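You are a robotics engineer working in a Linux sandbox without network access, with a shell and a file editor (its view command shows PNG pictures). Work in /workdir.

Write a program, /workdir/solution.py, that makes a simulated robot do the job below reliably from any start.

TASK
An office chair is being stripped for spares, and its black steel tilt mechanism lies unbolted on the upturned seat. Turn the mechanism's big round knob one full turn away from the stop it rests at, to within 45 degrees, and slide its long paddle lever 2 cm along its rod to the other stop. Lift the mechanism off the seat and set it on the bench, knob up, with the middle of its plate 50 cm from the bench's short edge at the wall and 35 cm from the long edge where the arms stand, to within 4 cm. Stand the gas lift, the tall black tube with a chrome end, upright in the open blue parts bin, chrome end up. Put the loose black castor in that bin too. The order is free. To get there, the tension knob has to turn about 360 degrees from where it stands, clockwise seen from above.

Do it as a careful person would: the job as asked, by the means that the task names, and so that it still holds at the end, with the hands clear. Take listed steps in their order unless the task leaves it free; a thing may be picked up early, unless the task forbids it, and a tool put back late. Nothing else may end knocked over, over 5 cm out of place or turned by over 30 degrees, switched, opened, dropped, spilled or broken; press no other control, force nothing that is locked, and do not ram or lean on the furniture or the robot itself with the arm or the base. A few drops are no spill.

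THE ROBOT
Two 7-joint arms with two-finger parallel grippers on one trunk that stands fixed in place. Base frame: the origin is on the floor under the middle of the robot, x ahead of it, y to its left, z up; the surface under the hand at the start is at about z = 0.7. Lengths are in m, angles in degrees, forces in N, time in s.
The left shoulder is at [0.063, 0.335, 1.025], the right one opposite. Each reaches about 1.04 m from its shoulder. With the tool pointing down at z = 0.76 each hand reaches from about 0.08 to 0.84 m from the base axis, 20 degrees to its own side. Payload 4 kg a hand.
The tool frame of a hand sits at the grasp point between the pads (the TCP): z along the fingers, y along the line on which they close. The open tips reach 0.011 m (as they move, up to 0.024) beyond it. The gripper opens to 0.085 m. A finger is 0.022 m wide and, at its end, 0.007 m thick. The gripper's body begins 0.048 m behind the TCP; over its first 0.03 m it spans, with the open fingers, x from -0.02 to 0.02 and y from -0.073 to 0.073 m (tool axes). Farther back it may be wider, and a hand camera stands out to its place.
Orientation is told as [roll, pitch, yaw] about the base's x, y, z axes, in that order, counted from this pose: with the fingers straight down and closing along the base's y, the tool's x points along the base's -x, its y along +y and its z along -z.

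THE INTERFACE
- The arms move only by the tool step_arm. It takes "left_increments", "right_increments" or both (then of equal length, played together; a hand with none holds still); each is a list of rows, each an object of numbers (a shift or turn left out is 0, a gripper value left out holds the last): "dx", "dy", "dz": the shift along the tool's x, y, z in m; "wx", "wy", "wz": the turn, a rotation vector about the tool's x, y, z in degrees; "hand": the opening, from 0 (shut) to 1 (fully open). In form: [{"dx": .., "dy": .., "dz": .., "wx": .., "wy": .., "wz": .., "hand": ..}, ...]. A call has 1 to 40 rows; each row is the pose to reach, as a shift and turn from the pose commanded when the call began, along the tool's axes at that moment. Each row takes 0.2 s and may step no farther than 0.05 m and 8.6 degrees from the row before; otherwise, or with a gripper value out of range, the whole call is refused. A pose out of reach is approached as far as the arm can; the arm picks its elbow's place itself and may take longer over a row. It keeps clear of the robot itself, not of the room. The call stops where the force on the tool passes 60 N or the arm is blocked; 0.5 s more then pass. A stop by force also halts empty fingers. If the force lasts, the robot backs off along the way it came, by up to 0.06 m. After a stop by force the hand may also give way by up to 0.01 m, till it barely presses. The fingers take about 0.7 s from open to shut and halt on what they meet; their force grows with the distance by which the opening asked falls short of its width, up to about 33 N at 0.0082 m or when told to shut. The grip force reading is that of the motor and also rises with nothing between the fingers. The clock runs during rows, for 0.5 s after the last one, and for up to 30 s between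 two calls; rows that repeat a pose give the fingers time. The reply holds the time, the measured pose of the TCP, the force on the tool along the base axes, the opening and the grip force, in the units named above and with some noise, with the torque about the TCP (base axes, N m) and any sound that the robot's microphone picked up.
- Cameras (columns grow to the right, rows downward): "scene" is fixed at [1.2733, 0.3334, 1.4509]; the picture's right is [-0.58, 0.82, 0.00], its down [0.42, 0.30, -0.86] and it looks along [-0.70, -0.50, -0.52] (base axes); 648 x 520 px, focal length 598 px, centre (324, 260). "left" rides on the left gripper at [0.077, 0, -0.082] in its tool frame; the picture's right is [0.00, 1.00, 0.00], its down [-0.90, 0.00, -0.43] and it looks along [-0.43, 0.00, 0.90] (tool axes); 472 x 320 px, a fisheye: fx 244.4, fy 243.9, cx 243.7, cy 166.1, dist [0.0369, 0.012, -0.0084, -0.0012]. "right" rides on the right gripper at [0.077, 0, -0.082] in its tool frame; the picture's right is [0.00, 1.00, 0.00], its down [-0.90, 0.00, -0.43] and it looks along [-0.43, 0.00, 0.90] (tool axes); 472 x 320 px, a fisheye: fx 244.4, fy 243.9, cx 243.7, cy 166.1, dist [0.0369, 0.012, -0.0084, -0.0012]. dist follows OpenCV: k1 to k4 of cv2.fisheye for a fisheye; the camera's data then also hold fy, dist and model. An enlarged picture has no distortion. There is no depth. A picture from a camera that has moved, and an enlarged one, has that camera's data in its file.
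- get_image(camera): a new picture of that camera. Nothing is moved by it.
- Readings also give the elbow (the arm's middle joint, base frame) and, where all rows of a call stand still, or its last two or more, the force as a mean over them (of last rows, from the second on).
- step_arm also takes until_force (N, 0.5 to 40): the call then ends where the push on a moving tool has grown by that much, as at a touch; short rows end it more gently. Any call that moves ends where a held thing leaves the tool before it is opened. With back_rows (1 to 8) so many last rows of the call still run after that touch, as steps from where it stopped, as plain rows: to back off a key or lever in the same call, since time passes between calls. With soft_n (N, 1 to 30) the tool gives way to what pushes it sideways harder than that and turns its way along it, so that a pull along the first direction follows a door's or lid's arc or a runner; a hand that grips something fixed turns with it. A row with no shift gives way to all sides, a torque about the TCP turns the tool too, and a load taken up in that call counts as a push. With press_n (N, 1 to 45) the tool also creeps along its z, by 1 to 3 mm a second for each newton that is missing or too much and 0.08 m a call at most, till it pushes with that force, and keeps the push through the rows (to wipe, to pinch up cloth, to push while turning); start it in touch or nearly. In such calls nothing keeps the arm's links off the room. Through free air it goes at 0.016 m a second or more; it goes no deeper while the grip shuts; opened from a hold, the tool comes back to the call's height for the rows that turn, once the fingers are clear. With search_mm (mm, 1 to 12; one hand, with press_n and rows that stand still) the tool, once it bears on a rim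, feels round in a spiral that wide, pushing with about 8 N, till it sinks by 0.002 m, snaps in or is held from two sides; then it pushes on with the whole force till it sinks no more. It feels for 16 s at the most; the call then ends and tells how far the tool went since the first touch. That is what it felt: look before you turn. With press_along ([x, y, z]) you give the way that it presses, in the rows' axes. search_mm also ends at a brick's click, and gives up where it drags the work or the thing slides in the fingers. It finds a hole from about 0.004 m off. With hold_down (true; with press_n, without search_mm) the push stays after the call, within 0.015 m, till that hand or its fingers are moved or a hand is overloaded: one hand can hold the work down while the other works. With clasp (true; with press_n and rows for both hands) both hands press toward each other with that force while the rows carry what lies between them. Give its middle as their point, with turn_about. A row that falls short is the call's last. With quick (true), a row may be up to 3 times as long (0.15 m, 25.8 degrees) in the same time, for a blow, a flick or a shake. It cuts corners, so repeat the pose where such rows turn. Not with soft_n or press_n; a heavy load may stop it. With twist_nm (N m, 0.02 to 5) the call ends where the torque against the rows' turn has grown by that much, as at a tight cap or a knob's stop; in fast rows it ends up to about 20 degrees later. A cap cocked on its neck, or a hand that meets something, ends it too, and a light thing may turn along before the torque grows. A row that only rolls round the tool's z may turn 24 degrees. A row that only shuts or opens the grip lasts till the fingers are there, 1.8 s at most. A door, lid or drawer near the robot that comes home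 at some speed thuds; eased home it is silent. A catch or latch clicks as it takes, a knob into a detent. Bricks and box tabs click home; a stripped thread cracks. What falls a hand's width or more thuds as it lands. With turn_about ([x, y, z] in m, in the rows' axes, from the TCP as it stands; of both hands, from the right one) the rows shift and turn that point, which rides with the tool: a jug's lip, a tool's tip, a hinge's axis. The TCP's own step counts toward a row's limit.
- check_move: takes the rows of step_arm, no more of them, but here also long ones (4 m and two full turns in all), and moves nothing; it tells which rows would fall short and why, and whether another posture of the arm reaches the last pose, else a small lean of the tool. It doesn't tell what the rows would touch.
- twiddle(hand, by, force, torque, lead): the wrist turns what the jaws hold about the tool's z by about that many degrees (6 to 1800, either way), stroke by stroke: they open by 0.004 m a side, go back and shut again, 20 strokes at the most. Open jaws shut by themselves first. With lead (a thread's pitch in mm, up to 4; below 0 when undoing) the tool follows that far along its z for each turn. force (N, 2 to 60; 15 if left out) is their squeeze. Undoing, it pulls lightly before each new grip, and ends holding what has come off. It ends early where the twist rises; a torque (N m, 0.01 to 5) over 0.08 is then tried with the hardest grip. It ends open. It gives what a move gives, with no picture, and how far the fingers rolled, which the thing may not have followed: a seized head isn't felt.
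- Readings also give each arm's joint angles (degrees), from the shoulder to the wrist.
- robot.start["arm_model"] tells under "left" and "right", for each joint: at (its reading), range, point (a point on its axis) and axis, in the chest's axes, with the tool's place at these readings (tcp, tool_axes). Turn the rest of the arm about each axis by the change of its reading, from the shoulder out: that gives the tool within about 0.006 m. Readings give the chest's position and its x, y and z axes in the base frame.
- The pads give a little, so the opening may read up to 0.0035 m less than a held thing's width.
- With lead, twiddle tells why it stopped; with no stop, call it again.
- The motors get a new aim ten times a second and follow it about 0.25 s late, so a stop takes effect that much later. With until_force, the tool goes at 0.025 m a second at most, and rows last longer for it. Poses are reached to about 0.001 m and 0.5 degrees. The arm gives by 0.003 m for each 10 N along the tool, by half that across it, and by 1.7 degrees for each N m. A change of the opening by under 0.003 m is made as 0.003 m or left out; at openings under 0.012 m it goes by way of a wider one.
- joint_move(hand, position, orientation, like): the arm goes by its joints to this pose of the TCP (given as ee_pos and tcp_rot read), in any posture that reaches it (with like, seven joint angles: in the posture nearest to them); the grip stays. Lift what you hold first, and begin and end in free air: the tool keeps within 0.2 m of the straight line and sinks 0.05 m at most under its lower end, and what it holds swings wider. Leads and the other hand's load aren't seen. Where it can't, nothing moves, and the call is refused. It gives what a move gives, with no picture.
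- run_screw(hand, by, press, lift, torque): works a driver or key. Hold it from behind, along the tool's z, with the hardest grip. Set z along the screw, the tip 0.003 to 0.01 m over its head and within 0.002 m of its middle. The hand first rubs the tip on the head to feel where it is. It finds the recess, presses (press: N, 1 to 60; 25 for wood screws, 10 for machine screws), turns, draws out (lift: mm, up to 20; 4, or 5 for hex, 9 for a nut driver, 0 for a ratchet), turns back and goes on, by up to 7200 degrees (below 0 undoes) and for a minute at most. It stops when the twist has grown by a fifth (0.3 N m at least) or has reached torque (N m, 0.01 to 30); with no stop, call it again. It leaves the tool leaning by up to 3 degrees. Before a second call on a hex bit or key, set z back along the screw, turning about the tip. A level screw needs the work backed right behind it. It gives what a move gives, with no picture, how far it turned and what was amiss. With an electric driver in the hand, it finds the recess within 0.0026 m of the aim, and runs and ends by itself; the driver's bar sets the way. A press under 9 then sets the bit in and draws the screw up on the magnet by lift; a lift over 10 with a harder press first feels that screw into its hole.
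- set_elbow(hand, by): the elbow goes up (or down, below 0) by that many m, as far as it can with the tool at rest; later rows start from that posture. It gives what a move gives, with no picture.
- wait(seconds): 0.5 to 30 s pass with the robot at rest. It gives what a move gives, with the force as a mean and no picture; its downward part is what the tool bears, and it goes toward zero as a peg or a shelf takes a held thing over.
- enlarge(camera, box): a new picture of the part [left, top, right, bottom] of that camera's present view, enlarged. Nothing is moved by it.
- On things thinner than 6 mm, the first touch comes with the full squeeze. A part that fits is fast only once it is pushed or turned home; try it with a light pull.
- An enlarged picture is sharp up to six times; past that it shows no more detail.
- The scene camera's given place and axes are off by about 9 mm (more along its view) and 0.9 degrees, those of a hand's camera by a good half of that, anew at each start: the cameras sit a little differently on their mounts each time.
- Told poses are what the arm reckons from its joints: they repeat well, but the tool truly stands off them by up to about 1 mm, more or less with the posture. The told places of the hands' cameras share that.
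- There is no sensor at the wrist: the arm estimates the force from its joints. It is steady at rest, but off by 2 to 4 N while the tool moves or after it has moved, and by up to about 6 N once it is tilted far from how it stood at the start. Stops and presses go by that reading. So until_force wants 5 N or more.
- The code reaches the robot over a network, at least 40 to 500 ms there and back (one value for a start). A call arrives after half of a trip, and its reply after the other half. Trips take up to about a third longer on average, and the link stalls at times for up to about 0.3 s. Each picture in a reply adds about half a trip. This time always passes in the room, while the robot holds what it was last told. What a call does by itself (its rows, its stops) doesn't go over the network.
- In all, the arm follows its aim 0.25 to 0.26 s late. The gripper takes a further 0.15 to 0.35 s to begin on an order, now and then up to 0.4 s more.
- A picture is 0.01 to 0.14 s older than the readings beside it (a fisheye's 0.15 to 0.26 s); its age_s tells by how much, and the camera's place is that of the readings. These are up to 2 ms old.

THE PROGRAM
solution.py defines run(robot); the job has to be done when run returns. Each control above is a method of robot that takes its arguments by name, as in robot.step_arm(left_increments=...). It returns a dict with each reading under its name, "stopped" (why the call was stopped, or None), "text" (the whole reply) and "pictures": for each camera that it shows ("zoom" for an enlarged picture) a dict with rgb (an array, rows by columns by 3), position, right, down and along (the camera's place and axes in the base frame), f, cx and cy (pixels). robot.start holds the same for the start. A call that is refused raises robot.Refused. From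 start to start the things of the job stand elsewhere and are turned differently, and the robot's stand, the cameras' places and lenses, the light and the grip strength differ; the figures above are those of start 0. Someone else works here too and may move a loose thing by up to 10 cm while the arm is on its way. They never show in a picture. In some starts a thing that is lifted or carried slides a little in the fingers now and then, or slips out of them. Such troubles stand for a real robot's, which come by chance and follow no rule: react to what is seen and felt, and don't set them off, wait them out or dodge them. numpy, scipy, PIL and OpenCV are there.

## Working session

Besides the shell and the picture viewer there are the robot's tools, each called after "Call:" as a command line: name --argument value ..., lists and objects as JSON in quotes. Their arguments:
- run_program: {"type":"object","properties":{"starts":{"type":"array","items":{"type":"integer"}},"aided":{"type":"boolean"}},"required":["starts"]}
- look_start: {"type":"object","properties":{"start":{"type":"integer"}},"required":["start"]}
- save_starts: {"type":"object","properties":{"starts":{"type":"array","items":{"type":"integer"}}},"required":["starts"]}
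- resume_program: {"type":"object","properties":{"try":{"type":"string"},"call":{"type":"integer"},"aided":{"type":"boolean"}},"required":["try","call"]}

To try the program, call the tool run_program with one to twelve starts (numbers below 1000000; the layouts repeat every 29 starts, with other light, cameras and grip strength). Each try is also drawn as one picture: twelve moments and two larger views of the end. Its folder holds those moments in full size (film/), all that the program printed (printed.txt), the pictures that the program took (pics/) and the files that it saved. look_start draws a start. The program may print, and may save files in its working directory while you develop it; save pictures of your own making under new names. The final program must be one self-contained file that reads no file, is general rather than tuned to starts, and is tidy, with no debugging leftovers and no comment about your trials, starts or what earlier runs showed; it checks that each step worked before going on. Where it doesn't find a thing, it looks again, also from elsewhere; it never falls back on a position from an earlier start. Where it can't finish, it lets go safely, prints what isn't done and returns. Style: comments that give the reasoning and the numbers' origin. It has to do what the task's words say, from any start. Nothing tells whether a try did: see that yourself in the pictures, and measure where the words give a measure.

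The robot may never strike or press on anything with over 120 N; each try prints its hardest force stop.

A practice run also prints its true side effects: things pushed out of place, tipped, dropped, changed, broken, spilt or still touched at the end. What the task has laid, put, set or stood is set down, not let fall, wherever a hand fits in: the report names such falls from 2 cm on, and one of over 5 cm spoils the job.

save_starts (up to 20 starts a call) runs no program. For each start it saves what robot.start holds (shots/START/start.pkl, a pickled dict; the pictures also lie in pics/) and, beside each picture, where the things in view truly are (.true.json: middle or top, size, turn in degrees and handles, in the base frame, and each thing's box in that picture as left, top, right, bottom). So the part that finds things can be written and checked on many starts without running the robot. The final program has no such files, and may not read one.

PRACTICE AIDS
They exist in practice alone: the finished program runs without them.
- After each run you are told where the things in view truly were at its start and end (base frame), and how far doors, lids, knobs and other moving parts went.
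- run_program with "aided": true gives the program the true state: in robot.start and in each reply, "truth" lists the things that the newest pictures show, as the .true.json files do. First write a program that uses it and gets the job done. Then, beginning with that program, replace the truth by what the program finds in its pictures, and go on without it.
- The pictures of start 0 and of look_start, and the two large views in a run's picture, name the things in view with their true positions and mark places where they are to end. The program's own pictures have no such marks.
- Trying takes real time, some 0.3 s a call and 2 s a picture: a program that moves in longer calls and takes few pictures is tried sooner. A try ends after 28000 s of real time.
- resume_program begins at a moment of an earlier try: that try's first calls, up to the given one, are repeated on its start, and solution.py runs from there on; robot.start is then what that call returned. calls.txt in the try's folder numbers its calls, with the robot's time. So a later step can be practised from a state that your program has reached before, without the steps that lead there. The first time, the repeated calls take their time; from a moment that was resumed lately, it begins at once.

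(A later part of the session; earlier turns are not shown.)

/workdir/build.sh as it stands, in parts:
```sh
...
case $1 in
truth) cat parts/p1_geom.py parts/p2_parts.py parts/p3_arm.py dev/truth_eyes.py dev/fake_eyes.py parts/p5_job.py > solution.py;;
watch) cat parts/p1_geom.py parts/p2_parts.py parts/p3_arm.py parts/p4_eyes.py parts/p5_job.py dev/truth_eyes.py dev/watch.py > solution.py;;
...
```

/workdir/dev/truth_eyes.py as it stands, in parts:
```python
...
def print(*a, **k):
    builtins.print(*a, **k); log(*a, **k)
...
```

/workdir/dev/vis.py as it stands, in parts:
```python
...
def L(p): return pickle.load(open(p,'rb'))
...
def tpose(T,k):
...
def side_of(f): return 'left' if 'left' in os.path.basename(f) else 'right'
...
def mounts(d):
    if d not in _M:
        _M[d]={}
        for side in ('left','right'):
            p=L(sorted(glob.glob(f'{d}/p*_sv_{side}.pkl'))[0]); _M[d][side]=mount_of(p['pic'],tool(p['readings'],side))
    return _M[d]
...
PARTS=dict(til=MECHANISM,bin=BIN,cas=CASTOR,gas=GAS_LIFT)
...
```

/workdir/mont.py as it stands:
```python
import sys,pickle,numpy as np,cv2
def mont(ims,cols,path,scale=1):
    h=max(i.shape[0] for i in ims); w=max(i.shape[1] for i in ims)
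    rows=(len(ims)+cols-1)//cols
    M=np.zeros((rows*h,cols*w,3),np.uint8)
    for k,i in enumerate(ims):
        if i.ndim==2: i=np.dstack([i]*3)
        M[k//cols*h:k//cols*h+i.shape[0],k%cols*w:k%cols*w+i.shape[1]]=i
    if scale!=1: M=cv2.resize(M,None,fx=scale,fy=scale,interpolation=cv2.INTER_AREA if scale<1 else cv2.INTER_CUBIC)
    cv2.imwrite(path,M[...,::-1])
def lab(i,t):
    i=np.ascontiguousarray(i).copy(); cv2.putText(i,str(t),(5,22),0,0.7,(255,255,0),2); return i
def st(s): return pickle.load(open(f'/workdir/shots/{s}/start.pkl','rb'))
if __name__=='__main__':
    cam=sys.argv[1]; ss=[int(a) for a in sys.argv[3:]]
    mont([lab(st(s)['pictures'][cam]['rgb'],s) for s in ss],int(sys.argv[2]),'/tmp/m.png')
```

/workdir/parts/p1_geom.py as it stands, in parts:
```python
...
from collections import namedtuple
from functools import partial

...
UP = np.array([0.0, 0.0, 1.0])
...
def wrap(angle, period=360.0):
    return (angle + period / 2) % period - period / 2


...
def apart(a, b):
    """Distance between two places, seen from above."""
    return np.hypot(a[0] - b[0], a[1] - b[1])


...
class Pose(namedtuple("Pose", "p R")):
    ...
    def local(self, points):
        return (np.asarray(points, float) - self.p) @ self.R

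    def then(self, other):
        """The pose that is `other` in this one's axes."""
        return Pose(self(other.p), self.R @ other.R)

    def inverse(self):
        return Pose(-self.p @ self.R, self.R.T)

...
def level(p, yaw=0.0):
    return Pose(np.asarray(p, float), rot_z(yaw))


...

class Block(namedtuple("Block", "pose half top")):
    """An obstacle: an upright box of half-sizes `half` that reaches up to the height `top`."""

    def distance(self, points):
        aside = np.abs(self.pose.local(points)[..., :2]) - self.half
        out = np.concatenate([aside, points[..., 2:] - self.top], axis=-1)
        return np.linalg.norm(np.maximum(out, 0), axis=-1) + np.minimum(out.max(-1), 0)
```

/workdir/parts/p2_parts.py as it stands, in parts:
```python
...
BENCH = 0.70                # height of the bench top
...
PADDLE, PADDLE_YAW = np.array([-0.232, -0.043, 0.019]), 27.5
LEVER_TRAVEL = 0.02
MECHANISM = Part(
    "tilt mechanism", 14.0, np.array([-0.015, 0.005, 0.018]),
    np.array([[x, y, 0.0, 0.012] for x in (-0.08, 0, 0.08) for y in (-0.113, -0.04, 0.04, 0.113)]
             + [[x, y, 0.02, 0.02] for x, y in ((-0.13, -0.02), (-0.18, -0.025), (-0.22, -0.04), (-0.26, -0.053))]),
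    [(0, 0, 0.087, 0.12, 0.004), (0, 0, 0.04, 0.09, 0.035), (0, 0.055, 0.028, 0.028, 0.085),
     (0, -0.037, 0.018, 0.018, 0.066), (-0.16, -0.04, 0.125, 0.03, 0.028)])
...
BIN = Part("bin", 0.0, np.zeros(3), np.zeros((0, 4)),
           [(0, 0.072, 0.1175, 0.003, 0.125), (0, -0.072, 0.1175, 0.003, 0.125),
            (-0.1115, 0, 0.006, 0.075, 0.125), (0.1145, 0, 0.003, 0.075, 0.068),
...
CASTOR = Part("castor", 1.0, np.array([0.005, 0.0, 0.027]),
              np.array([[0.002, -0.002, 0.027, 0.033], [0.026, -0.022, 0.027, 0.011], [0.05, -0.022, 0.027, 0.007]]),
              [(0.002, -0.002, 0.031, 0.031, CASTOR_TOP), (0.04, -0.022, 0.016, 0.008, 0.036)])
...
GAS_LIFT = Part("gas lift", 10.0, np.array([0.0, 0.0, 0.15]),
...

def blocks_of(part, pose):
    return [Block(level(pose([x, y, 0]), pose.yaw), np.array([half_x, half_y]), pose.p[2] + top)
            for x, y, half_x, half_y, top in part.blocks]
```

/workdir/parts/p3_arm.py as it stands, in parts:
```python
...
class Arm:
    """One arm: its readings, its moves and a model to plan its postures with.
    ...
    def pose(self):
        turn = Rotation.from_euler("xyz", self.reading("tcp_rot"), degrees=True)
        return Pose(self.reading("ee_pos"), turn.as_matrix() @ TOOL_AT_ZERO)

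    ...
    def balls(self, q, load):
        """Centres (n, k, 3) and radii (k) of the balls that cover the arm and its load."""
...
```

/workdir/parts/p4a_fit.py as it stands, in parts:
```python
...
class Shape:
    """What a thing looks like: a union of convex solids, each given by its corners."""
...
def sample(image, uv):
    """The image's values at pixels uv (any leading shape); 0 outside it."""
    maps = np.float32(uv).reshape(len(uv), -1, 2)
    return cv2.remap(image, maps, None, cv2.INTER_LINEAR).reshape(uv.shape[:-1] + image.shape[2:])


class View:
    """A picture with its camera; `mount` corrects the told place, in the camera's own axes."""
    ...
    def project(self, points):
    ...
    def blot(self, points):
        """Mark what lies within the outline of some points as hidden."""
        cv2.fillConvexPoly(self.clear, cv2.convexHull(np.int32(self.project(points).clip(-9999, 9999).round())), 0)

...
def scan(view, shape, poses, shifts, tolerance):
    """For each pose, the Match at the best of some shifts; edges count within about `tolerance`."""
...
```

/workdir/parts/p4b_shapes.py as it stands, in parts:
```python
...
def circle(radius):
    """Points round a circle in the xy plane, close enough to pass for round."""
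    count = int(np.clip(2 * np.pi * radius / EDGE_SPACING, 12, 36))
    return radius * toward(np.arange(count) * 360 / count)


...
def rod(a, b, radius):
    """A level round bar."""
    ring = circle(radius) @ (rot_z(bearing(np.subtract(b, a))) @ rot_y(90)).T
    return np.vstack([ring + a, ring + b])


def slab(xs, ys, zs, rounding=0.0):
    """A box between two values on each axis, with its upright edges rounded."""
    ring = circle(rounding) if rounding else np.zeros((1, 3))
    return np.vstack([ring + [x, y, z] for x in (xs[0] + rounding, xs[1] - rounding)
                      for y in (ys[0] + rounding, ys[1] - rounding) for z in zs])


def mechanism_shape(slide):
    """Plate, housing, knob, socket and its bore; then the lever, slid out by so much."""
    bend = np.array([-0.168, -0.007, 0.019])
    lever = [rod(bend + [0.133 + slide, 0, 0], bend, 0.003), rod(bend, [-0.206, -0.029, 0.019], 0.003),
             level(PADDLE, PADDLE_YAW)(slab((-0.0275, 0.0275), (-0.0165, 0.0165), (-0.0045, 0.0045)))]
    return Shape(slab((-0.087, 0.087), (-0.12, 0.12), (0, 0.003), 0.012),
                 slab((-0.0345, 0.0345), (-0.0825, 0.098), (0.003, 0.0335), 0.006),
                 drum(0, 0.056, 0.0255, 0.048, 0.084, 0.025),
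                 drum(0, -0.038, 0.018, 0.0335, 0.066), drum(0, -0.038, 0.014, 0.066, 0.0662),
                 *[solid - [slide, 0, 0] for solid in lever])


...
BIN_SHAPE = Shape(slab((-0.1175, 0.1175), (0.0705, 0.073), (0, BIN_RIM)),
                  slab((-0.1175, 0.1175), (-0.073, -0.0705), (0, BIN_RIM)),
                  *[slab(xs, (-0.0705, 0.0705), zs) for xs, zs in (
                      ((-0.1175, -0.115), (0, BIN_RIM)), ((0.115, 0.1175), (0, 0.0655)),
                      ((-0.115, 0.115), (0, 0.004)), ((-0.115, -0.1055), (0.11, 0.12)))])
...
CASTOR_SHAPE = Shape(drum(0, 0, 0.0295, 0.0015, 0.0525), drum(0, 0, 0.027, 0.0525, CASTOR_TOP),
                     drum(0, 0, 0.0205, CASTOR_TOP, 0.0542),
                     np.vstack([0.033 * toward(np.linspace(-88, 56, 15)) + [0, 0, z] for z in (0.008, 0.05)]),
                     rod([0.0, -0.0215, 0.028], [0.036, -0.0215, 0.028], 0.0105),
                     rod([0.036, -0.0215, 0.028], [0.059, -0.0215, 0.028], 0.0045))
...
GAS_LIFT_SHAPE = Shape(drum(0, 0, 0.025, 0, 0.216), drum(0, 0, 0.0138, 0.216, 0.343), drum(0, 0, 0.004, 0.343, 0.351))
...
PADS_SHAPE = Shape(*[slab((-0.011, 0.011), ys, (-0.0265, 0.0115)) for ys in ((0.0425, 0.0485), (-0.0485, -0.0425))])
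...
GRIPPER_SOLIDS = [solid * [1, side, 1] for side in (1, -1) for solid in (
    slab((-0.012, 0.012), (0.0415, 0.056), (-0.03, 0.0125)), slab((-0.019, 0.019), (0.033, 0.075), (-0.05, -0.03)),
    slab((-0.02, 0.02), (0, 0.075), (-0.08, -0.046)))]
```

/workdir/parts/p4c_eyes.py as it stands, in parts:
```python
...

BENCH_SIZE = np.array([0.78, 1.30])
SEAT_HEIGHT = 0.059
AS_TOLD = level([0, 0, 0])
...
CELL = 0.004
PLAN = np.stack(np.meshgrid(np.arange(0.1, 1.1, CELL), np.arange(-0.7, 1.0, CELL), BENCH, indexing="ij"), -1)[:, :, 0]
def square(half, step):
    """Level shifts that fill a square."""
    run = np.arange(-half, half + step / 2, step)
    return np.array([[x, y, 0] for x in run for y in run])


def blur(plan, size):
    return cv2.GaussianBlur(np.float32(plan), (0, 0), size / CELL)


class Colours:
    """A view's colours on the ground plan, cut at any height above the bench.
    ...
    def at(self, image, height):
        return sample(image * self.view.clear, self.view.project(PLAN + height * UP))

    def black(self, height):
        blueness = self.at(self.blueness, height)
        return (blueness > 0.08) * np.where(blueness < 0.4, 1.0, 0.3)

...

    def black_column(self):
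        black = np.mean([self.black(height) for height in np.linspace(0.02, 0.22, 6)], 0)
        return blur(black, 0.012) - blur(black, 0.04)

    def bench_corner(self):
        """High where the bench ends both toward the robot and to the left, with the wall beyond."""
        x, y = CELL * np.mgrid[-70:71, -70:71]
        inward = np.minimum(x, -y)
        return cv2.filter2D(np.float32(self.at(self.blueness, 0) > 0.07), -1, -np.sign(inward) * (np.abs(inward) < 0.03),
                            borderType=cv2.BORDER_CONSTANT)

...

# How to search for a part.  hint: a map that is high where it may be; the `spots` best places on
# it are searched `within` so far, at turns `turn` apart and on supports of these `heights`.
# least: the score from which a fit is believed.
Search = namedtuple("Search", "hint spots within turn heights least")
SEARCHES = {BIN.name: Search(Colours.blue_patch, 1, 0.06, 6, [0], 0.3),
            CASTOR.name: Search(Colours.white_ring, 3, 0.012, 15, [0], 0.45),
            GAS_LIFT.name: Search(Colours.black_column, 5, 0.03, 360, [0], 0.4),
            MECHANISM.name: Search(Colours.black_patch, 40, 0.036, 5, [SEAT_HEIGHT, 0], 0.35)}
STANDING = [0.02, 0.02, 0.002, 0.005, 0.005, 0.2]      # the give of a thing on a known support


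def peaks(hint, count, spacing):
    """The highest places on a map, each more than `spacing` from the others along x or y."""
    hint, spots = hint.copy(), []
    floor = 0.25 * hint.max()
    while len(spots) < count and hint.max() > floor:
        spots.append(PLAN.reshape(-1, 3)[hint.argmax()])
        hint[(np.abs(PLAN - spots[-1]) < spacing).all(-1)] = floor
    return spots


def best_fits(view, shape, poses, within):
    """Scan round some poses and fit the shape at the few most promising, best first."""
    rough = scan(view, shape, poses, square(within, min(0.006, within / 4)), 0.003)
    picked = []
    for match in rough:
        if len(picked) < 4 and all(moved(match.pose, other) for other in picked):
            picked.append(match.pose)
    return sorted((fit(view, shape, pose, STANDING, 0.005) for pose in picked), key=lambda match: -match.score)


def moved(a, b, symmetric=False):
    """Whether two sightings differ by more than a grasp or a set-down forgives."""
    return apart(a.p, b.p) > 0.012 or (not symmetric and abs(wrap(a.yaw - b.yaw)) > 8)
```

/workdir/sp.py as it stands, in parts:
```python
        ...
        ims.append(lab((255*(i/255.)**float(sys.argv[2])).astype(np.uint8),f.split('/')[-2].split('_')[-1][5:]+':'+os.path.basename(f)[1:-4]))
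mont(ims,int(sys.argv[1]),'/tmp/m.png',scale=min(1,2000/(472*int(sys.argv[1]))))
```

```bash
cd /workdir; python3 - <<'E'
s=open('parts/p4c_eyes.py').read()
a=s.index("    def black_column(self):"); b=s.index("    def bench_corner(self):")
s=s[:a]+'''    def black_column(self):
        return blur(np.mean([self.black(height) for height in np.linspace(0.02, 0.2, 5)], 0), 0.012)

'''+s[b:]
a=s.index("# How to search for a part.")
s=s[:a]+'''# How to search for a part.  hint: a map that is high where it may be; the `spots` best places on
# it are searched `within` so far, at turns `turn` apart and on supports of these `heights`.
# least: the score from which a fit is believed.
Search = namedtuple("Search", "hint spots within turn heights least")
SEARCHES = {BIN.name: Search(Colours.blue_patch, 1, 0.06, 6, [0], 0.3),
            CASTOR.name: Search(Colours.white_ring, 3, 0.012, 12, [0], 0.45),
            GAS_LIFT.name: Search(Colours.black_column, 100, 0.03, 360, [0], 0.4),
            MECHANISM.name: Search(Colours.black_patch, 48, 0.036, 5, [SEAT_HEIGHT, 0], 0.35)}
STANDING = [0.02, 0.02, 0.002, 0.005, 0.005, 0.2]      # the give of a thing on a known support
NEAR, NUDGED = 0.02, 0.12       # how far off a part may be when left alone, and when someone moved it


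def peaks(hint, count, spacing):
    """The highest places on a map, each more than `spacing` from the others along x or y."""
    hint, spots, reach = hint.copy(), [], int(spacing / CELL)
    floor = max(0.25 * hint.max(), 0)
    while len(spots) < count and hint.max() > floor:
        i, j = np.unravel_index(hint.argmax(), hint.shape)
        spots.append(PLAN[i, j])
        hint[max(i - reach + 1, 0):i + reach, max(j - reach + 1, 0):j + reach] = floor
    return spots


def moved(a, b, symmetric=False):
    """Whether two sightings differ by more than a grasp or a set-down forgives."""
    return apart(a.p, b.p) > 0.012 or (not symmetric and abs(wrap(a.yaw - b.yaw)) > 8)


def merit(match):
    """Of two equally good fits, the one that more of the picture speaks for is the better."""
    return match.score * np.sqrt(match.seen)


def best_fit(view, shape, spots, within, turn):
    """The best Match round some spots: a scan at all turns, then a fit of the most promising."""
    poses = [level(spot, yaw) for spot in spots for yaw in np.arange(0, 360, turn)]
    picked = []
    for match in scan(view, shape, poses, square(within, min(0.006, within / 4)), 0.003):
        if len(picked) < 4 and all(moved(match.pose, other) for other in picked):
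            picked.append(match.pose)
    return max((fit(view, shape, pose, STANDING, 0.005) for pose in picked), key=merit)


class Eyes:
    """The two hand cameras, and what they last showed of the parts."""

    def __init__(self, link, arms):
        self.link, self.arms = link, arms
        self.mounts = {arm: self.find_mount(arm, link.readings["pictures"][arm.side]) for arm in arms}
        self.where = {}             # part's name -> its pose
        self.slide = 0.0            # how far the lever is out

    @staticmethod
    def find_mount(arm, picture):
        """A camera sits some 5 mm off its told place; where it shows its own pads tells how."""
        view, tool = View(picture, AS_TOLD), arm.pose
        shifts = np.vstack([square(0.0128, 0.0016) + depth * UP for depth in np.arange(-0.02, 0.021, 0.002)])
        rough, = scan(view, PADS_SHAPE, [tool], shifts @ view.camera.R.T, 0.001)
        pads = fit(view, PADS_SHAPE, rough.pose, [0.006] * 3 + [0.005] * 3, 0.002)
        if pads.score < 0.35:
            return AS_TOLD
        return view.camera.inverse().then(tool).then(pads.pose.inverse()).then(view.camera)

    def shape(self, part):
        if part is MECHANISM:
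            return mechanism_shape(round(self.slide, 3))
        return {BIN.name: BIN_SHAPE, CASTOR.name: CASTOR_SHAPE, GAS_LIFT.name: GAS_LIFT_SHAPE}[part.name]

    def view(self, arm, box=None):
        """A new picture from an open hand, whole or a box of it enlarged, with the robot blotted out."""
        if box is None:
            picture = self.link.call("get_image", camera=arm.side)["pictures"][arm.side]
        else:
            picture = self.link.call("enlarge", camera=arm.side, box=box)["pictures"]["zoom"]
        view = View(picture, self.mounts[arm])
        for solid in GRIPPER_SOLIDS:
            view.blot(arm.pose((solid[:, None] + solid).reshape(-1, 3) / 2))
        centres, radii = arm.other.balls(arm.other.joints, arm.other.load)
        for centre, radius in zip(centres[0], radii):
            if view.camera.local(centre)[2] > radius:
                view.blot(centre + circle(radius) @ view.camera.R.T)
        return view

    def enlarged(self, arm, view, shape, pose):
        """A closer view of a thing, unless it fills the picture already."""
        uv = view.project(pose(shape.points))
        middle, half = (uv.min(0) + uv.max(0)) / 2, max(np.ptp(uv, axis=0).max() / 2 + 10, 40)   # 6 times at most
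        box = np.clip([middle - half, middle + half], 0, view.clear.shape[::-1]).astype(int)
        return self.view(arm, box.ravel().tolist()) if half < 120 and (box[1] - box[0]).min() > 20 else view

    def searches(self, part, view, anywhere):
        """Ever wider searches for a part, as (spots, within): where it was, round there, anywhere."""
        search, before = SEARCHES[part.name], self.where.get(part.name)
        if before is not None:
            yield [before.p], NEAR
            yield before.p + square(NUDGED - 0.04, 0.08), 0.042
        if anywhere:
            spots = peaks(search.hint(Colours(view)), search.spots, 2 * search.within)
            batch = max(1, int(2.5 * search.turn))          # some 900 turns at a time
            for first in range(0, len(spots), batch):
                yield [spot + height * UP for spot in spots[first:first + batch] for height in search.heights], search.within

    def find(self, part, views, anywhere=False):
        """Look for a part in some hands' views; note its pose and give it, or else None."""
        search, shape = SEARCHES[part.name], self.shape(part)
        others = [(self.shape(other), self.where[other.name]) for other in (BIN, GAS_LIFT)
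                  if other is not part and other.name in self.where]
        for view in views.values():
            view.blockers = others
        for stage in zip_longest(*(self.searches(part, view, anywhere) for view in views.values())):
            rough = {arm: best_fit(views[arm], shape, *area, search.turn) for arm, area in zip(views, stage) if area}
            for arm in sorted(rough, key=lambda arm: -merit(rough[arm])):
                if rough[arm].score < 0.7 * search.least:
                    continue
                view = self.enlarged(arm, views[arm], shape, rough[arm].pose)
                view.blockers = others
                match = rough[arm] if view is views[arm] else best_fit(view, shape, [rough[arm].pose.p], 0.012, search.turn)
                if match.score >= search.least and match.seen > (0.5 if anywhere else 0.15):
                    self.where[part.name] = match.pose
                    if part is MECHANISM and match.seen > 0.5:
                        self.read_lever(view, match.pose)
                    return match.pose
        return None

    def read_lever(self, view, pose):
        shifts = np.array([[-out, y, 0] for out in np.arange(-0.003, 0.0235, 0.001) for y in np.arange(-3, 4) / 1000])
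        rough, = scan(view, PADDLE_SHAPE, [pose], shifts @ pose.R.T, 0.001)
        paddle = fit(view, PADDLE_SHAPE, rough.pose, [0.003, 0.003, 0, 0, 0, 0], 0.0015)
        if paddle.score > 0.35 and paddle.seen > 0.7:
            self.slide = float(np.clip(-pose.local(paddle.pose.p)[0], 0, LEVER_TRAVEL))

    @staticmethod
    def bench_corner(view):
        """The bench's corner at the wall and the robot, with x across the bench; or None."""
        spots = peaks(Colours(view).bench_corner(), 1, CELL)
        if spots:
            rough = scan(view, BENCH_SHAPE, [level(spots[0], yaw) for yaw in range(-12, 13)], square(0.02, 0.004), 0.003)
            match = fit(view, BENCH_SHAPE, rough[0].pose, [0.02, 0.02, 0, 0, 0, 0.05], 0.006)
            if match.score > 0.3:
                return match.pose
        return None

    def clutter(self, views, corner):
        """All else that lies on the bench, the seat too: what no view shows in the bench's colour."""
        seen, bare = np.zeros((2,) + PLAN.shape[:2], bool)
        for view in views:
            colours = Colours(view)
            for part in PARTS:
                for solid in self.shape(part).solids if part.name in self.where else []:
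                    view.blot((self.where[part.name](solid)[:, None] + circle(0.012)).reshape(-1, 3))
            clear = colours.at(np.ones_like(view.clear), SEAT_HEIGHT / 2) > 0.99
            seen |= clear
            bare |= clear & (np.abs(colours.at(cv2.blur(colours.blueness, (3, 3)), SEAT_HEIGHT / 2)) < 0.09)
        inside = (np.abs(corner.local(PLAN)[..., :2] * [1, -1] - BENCH_SIZE / 2) < BENCH_SIZE / 2 - 0.04).all(-1)
        patches, count = ndimage.label(ndimage.binary_opening(seen & inside & ~bare, np.ones((3, 3))))
        covered = np.zeros(patches.shape, np.uint8)
        for patch in range(1, count + 1):       # their hulls, since fingers and parts hide some of each
            cv2.fillConvexPoly(covered, cv2.convexHull(np.int32(np.argwhere(patches == patch)[:, ::-1])), 1)
        return Clutter(CELL * (ndimage.distance_transform_edt(1 - covered) - ndimage.distance_transform_edt(covered)),
                       BENCH + SEAT_HEIGHT)


class Clutter(namedtuple("Clutter", "aside top")):
    """An obstacle of any outline, given as the distance to it on the ground plan."""

    def distance(self, points):
        cells = np.clip(((points[..., :2] - PLAN[0, 0, :2]) / CELL).round().astype(int), 0, np.array(self.aside.shape) - 1)
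        return outside(np.stack([self.aside[cells[..., 0], cells[..., 1]], points[..., 2] - self.top], -1))
'''
s=s.replace("BENCH_SIZE = np.array([0.78, 1.30])\n","")
open('parts/p4c_eyes.py','w').write(s)

s=open('parts/p4b_shapes.py').read()
s=s.replace('''def mechanism_shape(slide):''','''BENCH_SIZE = np.array([0.775, 1.30])
BENCH_SHAPE = Shape(slab((0, BENCH_SIZE[0]), (-BENCH_SIZE[1], 0), (-0.0002, 0), 0.015))
PADDLE_SHAPE = Shape(level(PADDLE, PADDLE_YAW)(slab((-0.0275, 0.0275), (-0.0165, 0.0165), (-0.0045, 0.0045))))


@cache
def mechanism_shape(slide):''')
s=s.replace('''rod(bend, [-0.206, -0.029, 0.019], 0.003),
             level(PADDLE, PADDLE_YAW)(slab((-0.0275, 0.0275), (-0.0165, 0.0165), (-0.0045, 0.0045)))]''','''rod(bend, [-0.206, -0.029, 0.019], 0.003),
             *PADDLE_SHAPE.solids]''')
open('parts/p4b_shapes.py','w').write(s)

s=open('parts/p1_geom.py').read()
s=s.replace("from functools import partial","from functools import cache, partial\nfrom itertools import zip_longest")
s=s.replace('''class Block(''','''def outside(excess):
    """The distance from a box, given by how much each of its bounds is passed; below 0 inside."""
    return np.linalg.norm(np.maximum(excess, 0), axis=-1) + np.minimum(excess.max(-1), 0)


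class Block(''')
s=s.replace('''        out = np.concatenate([aside, points[..., 2:] - self.top], axis=-1)
        return np.linalg.norm(np.maximum(out, 0), axis=-1) + np.minimum(out.max(-1), 0)''','''        return outside(np.concatenate([aside, points[..., 2:] - self.top], axis=-1))''')
open('parts/p1_geom.py','w').write(s)
s=open('parts/p2_parts.py').read()
s=s.replace('''

def blocks_of''','''PARTS = (BIN, GAS_LIFT, CASTOR, MECHANISM)      # those that may hide others come first


def blocks_of''')
open('parts/p2_parts.py','w').write(s)
E
cat > dev/off.py <<'E'
"""Offline Eyes on saved pictures; enlargements come from saved zooms if there is one."""
from vis import *
class FL:
    def __init__(s,d):
        s.d=d; n=int(d.split('start')[-1]); s.readings=dict(st(n)); s.pic={}; s.zoom={}
    def call(s,c,camera=None,box=None):
        if c=='get_image': return dict(pictures={camera:s.pic[camera]})
        raise KeyError
    def use(s,f):
        p=L(f); s.readings.update(p['readings']); s.pic[side_of(f)]=p['pic']; s.T=p['truth']
def setup(d):
    link=FL(d); arms=[Arm(link,s,lambda:[]) for s in ('left','right')]; arms[0].other,arms[1].other=arms[1],arms[0]
    E=Eyes(link,arms); E.enlarged=lambda arm,view,shape,pose:view
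    return link,dict(left=arms[0],right=arms[1]),E
E
cat > /tmp/f.py <<'E'
from off import *
ims=[]
for d in sorted(glob.glob('runs/01[23]_start*'))[::2]:
    link,A,E=setup(d); link.use(d+'/p001_sv_left.pkl'); link.use(d+'/p004_sv_right.pkl')
    V={a:E.view(a) for a in A.values()}; out=d[5:]
    for k in ('bin','gas','cas','til'):
        t0=time.time(); p=E.find(PARTS[k],V,True); t=tpose(link.T,k)
        out+=f' | {k} '+('none' if p is None else f'{((p.p-t.p)*1000).round()} {wrap(p.yaw-t.yaw):.0f}')+f' {time.time()-t0:.1f}s'
    print(out,E.slide)
    PP=PARTS; import vis; vis.PARTS=tuple(PP.values())
    c=E.bench_corner(V[A['left']]); raw=np.uint8(sample(V[A['left']].rgb,V[A['left']].project(PLAN))/2+sample(V[A['right']].rgb,V[A['right']].project(PLAN))/2); C=E.clutter(V.values(),c); vis.PARTS=PP
    raw[np.abs(C.aside)<0.005]=(0,255,0); ims.append(lab(raw,d[14:]))
mont(ims,4,'/tmp/m.png')
E
./py /tmp/f.py
```

```text
012_start18 | bin [-0.  4.  0.] 0 0.5s | gas [ 1. -3.  0.] 9 0.4s | cas [-0.  1. -0.] -1 0.3s | til [-4. -4.  0.] 1 6.3s 0.0011488199652868669
012_start2 | bin [-3. -4.  0.] -0 0.5s | gas [ 3. -1. -1.] -1 0.4s | cas [-5. -4. -0.] -73 0.3s | til [-2.  1.  0.] 1 6.1s 0.003328971318959399
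012_start3 | bin [ 2. -4.  0.] -0 0.5s | gas [ 8. -5. -0.] -0 0.4s | cas [ 0. -3. -0.] -84 0.3s | til [ 4. -2.  0.] 0 6.0s 0.003994864811189892
012_start5 | bin [ 0. -5. -0.] -0 0.5s | gas [ 3. -2. -1.] 1 0.4s | cas [-2. -5. -0.] -96 0.3s | til [-1. -3.  0.] 0 6.1s 0.00211266761669366
013_start10 | bin [-3. -2. -0.] -0 0.5s | gas [ 3. -2. -1.] -0 0.4s | cas [ 0. -3. -0.] -96 0.3s | til [ 1. -3.  0.] -0 6.1s 0.003977062437381013
013_start15 | bin [-5.  5. -0.] -1 0.5s | gas [ -4. -10.  -0.] -1 0.4s | cas [-7.  3. -0.] -60 0.3s | til [-11.   1.  -0.] 0 6.0s 0.0
013_start24 | bin [ 1.  1. -1.] -0 0.5s | gas [ 4. -2. -1.] -4 0.4s | cas [-2.  4. -0.] -155 0.3s | til [ 8. -1.  0.] 0 6.3s 0.0063425833373731135
013_start8 | bin [-0.  1. -0.] 2 0.5s | gas [ 2.  0. -0.] 0 0.4s | cas [-6. -0. -0.] -94 0.3s | til [-4.  3.  0.] 1 6.2s 0.0019274324625478008
```

```bash
cd /workdir && ls -la . parts dev && cat build.sh && wc -l parts/*.py
```

```text
.:
total 116
drwxr-xr-x  9 agent agent  4096 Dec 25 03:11 .
drwxr-xr-x 22 root  root   4096 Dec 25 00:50 ..
drwxr-xr-x  2 agent agent  4096 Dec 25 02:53 __pycache__
-rwxr-xr-x  1 agent agent   456 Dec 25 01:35 build.sh
drwxr-xr-x  2 agent agent  4096 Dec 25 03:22 dev
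-rw-r--r--  1 agent agent   862 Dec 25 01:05 mont.py
drwxr-xr-x  2 agent agent  4096 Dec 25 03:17 parts
drwxr-xr-x  2 agent agent  4096 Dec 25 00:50 pics
-rwxr-xr-x  1 agent agent    93 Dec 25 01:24 pr.sh
-rwxr-xr-x  1 agent agent    74 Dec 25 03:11 py
drwxr-xr-x 33 agent agent  4096 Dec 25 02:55 runs
drwxr-xr-x 42 agent agent  4096 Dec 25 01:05 shots
-rw-r--r--  1 agent agent   272 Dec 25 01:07 showp.py
-rw-r--r--  1 agent agent 48988 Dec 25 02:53 solution.py
-rw-r--r--  1 agent agent   411 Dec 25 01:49 sp.py
drwxr-xr-x  3 agent agent  4096 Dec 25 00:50 start0
-rw-r--r--  1 agent agent   744 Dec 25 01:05 tab.py

dev:
total 92
drwxr-xr-x 2 agent agent 4096 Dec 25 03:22 .
drwxr-xr-x 9 agent agent 4096 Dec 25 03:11 ..
-rw-r--r-- 1 agent agent 1709 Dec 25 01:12 arm.py
-rw-r--r-- 1 agent agent 1668 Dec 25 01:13 arm_.py
-rw-r--r-- 1 agent agent 1389 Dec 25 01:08 cam.py
-rw-r--r-- 1 agent agent 1260 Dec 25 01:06 e1.py
-rw-r--r-- 1 agent agent 1746 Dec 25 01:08 e2.py
-rw-r--r-- 1 agent agent 1507 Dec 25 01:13 e3.py
-rw-r--r-- 1 agent agent 1636 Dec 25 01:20 e4.py
-rw-r--r-- 1 agent agent 1720 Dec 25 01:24 e5.py
-rw-r--r-- 1 agent agent 1673 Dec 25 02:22 e6.py
-rw-r--r-- 1 agent agent 2527 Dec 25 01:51 fake_eyes.py
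-rw-r--r-- 1 agent agent 2471 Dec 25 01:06 lib0.py
-rw-r--r-- 1 agent agent 4524 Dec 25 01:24 lib1.py
-rw-r--r-- 1 agent agent 4155 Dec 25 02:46 mock.py
-rw-r--r-- 1 agent agent  722 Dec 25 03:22 off.py
-rw-r--r-- 1 agent agent  808 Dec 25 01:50 rect.py
-rw-r--r-- 1 agent agent 1315 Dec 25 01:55 t1.py
-rw-r--r-- 1 agent agent 2468 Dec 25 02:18 truth_eyes.py
-rw-r--r-- 1 agent agent 3450 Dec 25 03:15 tune.py
-rw-r--r-- 1 agent agent 2766 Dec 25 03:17 vis.py

parts:
total 84
drwxr-xr-x 2 agent agent  4096 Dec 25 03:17 .
drwxr-xr-x 9 agent agent  4096 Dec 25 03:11 ..
-rw-r--r-- 1 agent agent  4010 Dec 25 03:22 p1_geom.py
-rw-r--r-- 1 agent agent  2383 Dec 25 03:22 p2_parts.py
-rw-r--r-- 1 agent agent 18151 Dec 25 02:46 p3_arm.py
-rw-r--r-- 1 agent agent 10168 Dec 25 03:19 p4a_fit.py
-rw-r--r-- 1 agent agent  3553 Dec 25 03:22 p4b_shapes.py
-rw-r--r-- 1 agent agent 12249 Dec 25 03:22 p4c_eyes.py
-rw-r--r-- 1 agent agent 19833 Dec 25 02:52 p5_job.py
#!/bin/bash
cd /workdir
case $1 in
truth) cat parts/p1_geom.py parts/p2_parts.py parts/p3_arm.py dev/truth_eyes.py dev/fake_eyes.py parts/p5_job.py > solution.py;;
watch) cat parts/p1_geom.py parts/p2_parts.py parts/p3_arm.py parts/p4_eyes.py parts/p5_job.py dev/truth_eyes.py dev/watch.py > solution.py;;
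final) cat parts/p1_geom.py parts/p2_parts.py parts/p3_arm.py parts/p4_eyes.py parts/p5_job.py > solution.py;;
esac
python3 -m py_compile solution.py
  135 parts/p1_geom.py
   45 parts/p2_parts.py
  347 parts/p3_arm.py
  183 parts/p4a_fit.py
   65 parts/p4b_shapes.py
  235 parts/p4c_eyes.py
  395 parts/p5_job.py
 1405 total
```

```bash
cd /workdir && cat parts/p1_geom.py parts/p2_parts.py
```

```text
"""Strip an office chair for spares with two arms.

Order of work: castor into the bin, tilt mechanism onto the bench, lever, knob, gas lift into
the bin.  The gas lift goes last because, once it stands in the bin, it is in the way of the
hand that brings the castor and of the arm that swings the mechanism across.

Lengths are in m, angles in degrees, forces in N; places are in the robot's base frame.
"""
from collections import namedtuple
from functools import cache, partial
from itertools import zip_longest

import cv2
import numpy as np
from scipy import ndimage, optimize
from scipy.spatial import ConvexHull, distance
from scipy.spatial.transform import Rotation


class Trouble(Exception):
    """A step did not work; the caller looks again and has another go."""


# ------------------------------------------------------------------------------- geometry

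UP = np.array([0.0, 0.0, 1.0])
TOOL_AT_ZERO = np.diag([-1.0, 1.0, -1.0])      # the tool's axes at roll = pitch = yaw = 0


def plane_turn(angle, i, j):
    """Rotation matrices (any leading shape) that turn axis i toward axis j."""
    a = np.radians(np.asarray(angle, float))
    R = np.zeros(a.shape + (3, 3)) + np.eye(3)
    R[..., i, i] = R[..., j, j] = np.cos(a)
    R[..., j, i] = np.sin(a)
    R[..., i, j] = -np.sin(a)
    return R


def rot_z(angle):
    return plane_turn(angle, 0, 1)


def rot_y(angle):
    return plane_turn(angle, 2, 0)


def wrap(angle, period=360.0):
    return (angle + period / 2) % period - period / 2


def bearing(v):
    v = np.asarray(v)
    return np.degrees(np.arctan2(v[..., 1], v[..., 0]))


def toward(angle):
    return rot_z(angle)[..., 0]


def unit(v):
    return v / np.linalg.norm(v, axis=-1, keepdims=True)


def apart(a, b):
    """Distance between two places, seen from above."""
    return np.hypot(a[0] - b[0], a[1] - b[1])


def at_height(p, z):
    return np.array([p[0], p[1], z])


def aim(heading, tilt=0.0):
    """Tool axes with the fingers leaning `tilt` from straight down toward `heading`.

    The jaws close level and across the heading; the camera is on the heading's side, which is
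    on top when the tool leans.
    """
    return rot_z(heading) @ rot_y(-tilt) @ rot_z(180) @ TOOL_AT_ZERO


class Pose(namedtuple("Pose", "p R")):
    """A place with axes."""

    def __call__(self, local):
        return np.asarray(local, float) @ self.R.T + self.p

    def local(self, points):
        return (np.asarray(points, float) - self.p) @ self.R

    def then(self, other):
        """The pose that is `other` in this one's axes."""
        return Pose(self(other.p), self.R @ other.R)

    def inverse(self):
        return Pose(-self.p @ self.R, self.R.T)

    def shifted(self, by):
        return Pose(self.p + by, self.R)

    def nudged(self, step):
        """Shifted by step[:3] and turned by the rotation vector step[3:] (base axes, rad)."""
        return Pose(self.p + step[:3], Rotation.from_rotvec(step[3:]).as_matrix() @ self.R)

    @property
    def yaw(self):
        return bearing(self.R[:, 0])

    @property
    def tilt(self):
        return np.degrees(np.arccos(np.clip(self.R[2, 2], -1, 1)))


def level(p, yaw=0.0):
    return Pose(np.asarray(p, float), rot_z(yaw))


def tipped(pivot, direction, angle):
    """The pose that leans by `angle` about a point, the side toward `direction` going down."""
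    R = rot_z(direction) @ rot_y(angle) @ rot_z(-direction)
    return Pose(pivot - R @ pivot, R)


def outside(excess):
    """The distance from a box, given by how much each of its bounds is passed; below 0 inside."""
    return np.linalg.norm(np.maximum(excess, 0), axis=-1) + np.minimum(excess.max(-1), 0)


class Block(namedtuple("Block", "pose half top")):
    """An obstacle: an upright box of half-sizes `half` that reaches up to the height `top`."""

    def distance(self, points):
        aside = np.abs(self.pose.local(points)[..., :2]) - self.half
        return outside(np.concatenate([aside, points[..., 2:] - self.top], axis=-1))


# ------------------------------------------------------------------------------- the parts

BENCH = 0.70                # height of the bench top

# Each part has its own axes, with the origin under its middle and z up.
#   balls:  x, y, z, radius; they cover what may hit something while the part is carried
#   blocks: x, y, half x, half y, top; they cover it where it stands
Part = namedtuple("Part", "name weight centre balls blocks")

# The mechanism's y points from its socket to its knob; its lever sticks out toward -x.
KNOB = np.array([0.0, 0.055, 0.064])
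PADDLE, PADDLE_YAW = np.array([-0.232, -0.043, 0.019]), 27.5
LEVER_TRAVEL = 0.02
MECHANISM = Part(
    "tilt mechanism", 14.0, np.array([-0.015, 0.005, 0.018]),
    np.array([[x, y, 0.0, 0.012] for x in (-0.08, 0, 0.08) for y in (-0.113, -0.04, 0.04, 0.113)]
             + [[x, y, 0.02, 0.02] for x, y in ((-0.13, -0.02), (-0.18, -0.025), (-0.22, -0.04), (-0.26, -0.053))]),
    [(0, 0, 0.087, 0.12, 0.004), (0, 0, 0.04, 0.09, 0.035), (0, 0.055, 0.028, 0.028, 0.085),
     (0, -0.037, 0.018, 0.018, 0.066), (-0.16, -0.04, 0.125, 0.03, 0.028)])

# The bin's x points to its low front.
BIN_FLOOR, BIN_RIM = 0.005, 0.125
BIN = Part("bin", 0.0, np.zeros(3), np.zeros((0, 4)),
           [(0, 0.072, 0.1175, 0.003, 0.125), (0, -0.072, 0.1175, 0.003, 0.125),
            (-0.1115, 0, 0.006, 0.075, 0.125), (0.1145, 0, 0.003, 0.075, 0.068),
            (0.1145, 0.068, 0.003, 0.005, 0.125), (0.1145, -0.068, 0.003, 0.005, 0.125)])

# The castor lies on the side of a wheel, with the axle on z and the stem along x.
CASTOR_TOP = 0.054
CASTOR = Part("castor", 1.0, np.array([0.005, 0.0, 0.027]),
              np.array([[0.002, -0.002, 0.027, 0.033], [0.026, -0.022, 0.027, 0.011], [0.05, -0.022, 0.027, 0.007]]),
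              [(0.002, -0.002, 0.031, 0.031, CASTOR_TOP), (0.04, -0.022, 0.016, 0.008, 0.036)])

GAS_LIFT_TOP = 0.345
GAS_LIFT = Part("gas lift", 10.0, np.array([0.0, 0.0, 0.15]),
                np.array([[0, 0, z, 0.025] for z in np.linspace(0.015, 0.2, 6)]),
                [(0, 0, 0.024, 0.024, 0.216), (0, 0, 0.013, 0.013, 0.35)])
PARTS = (BIN, GAS_LIFT, CASTOR, MECHANISM)      # those that may hide others come first


def blocks_of(part, pose):
    return [Block(level(pose([x, y, 0]), pose.yaw), np.array([half_x, half_y]), pose.p[2] + top)
            for x, y, half_x, half_y, top in part.blocks]
```

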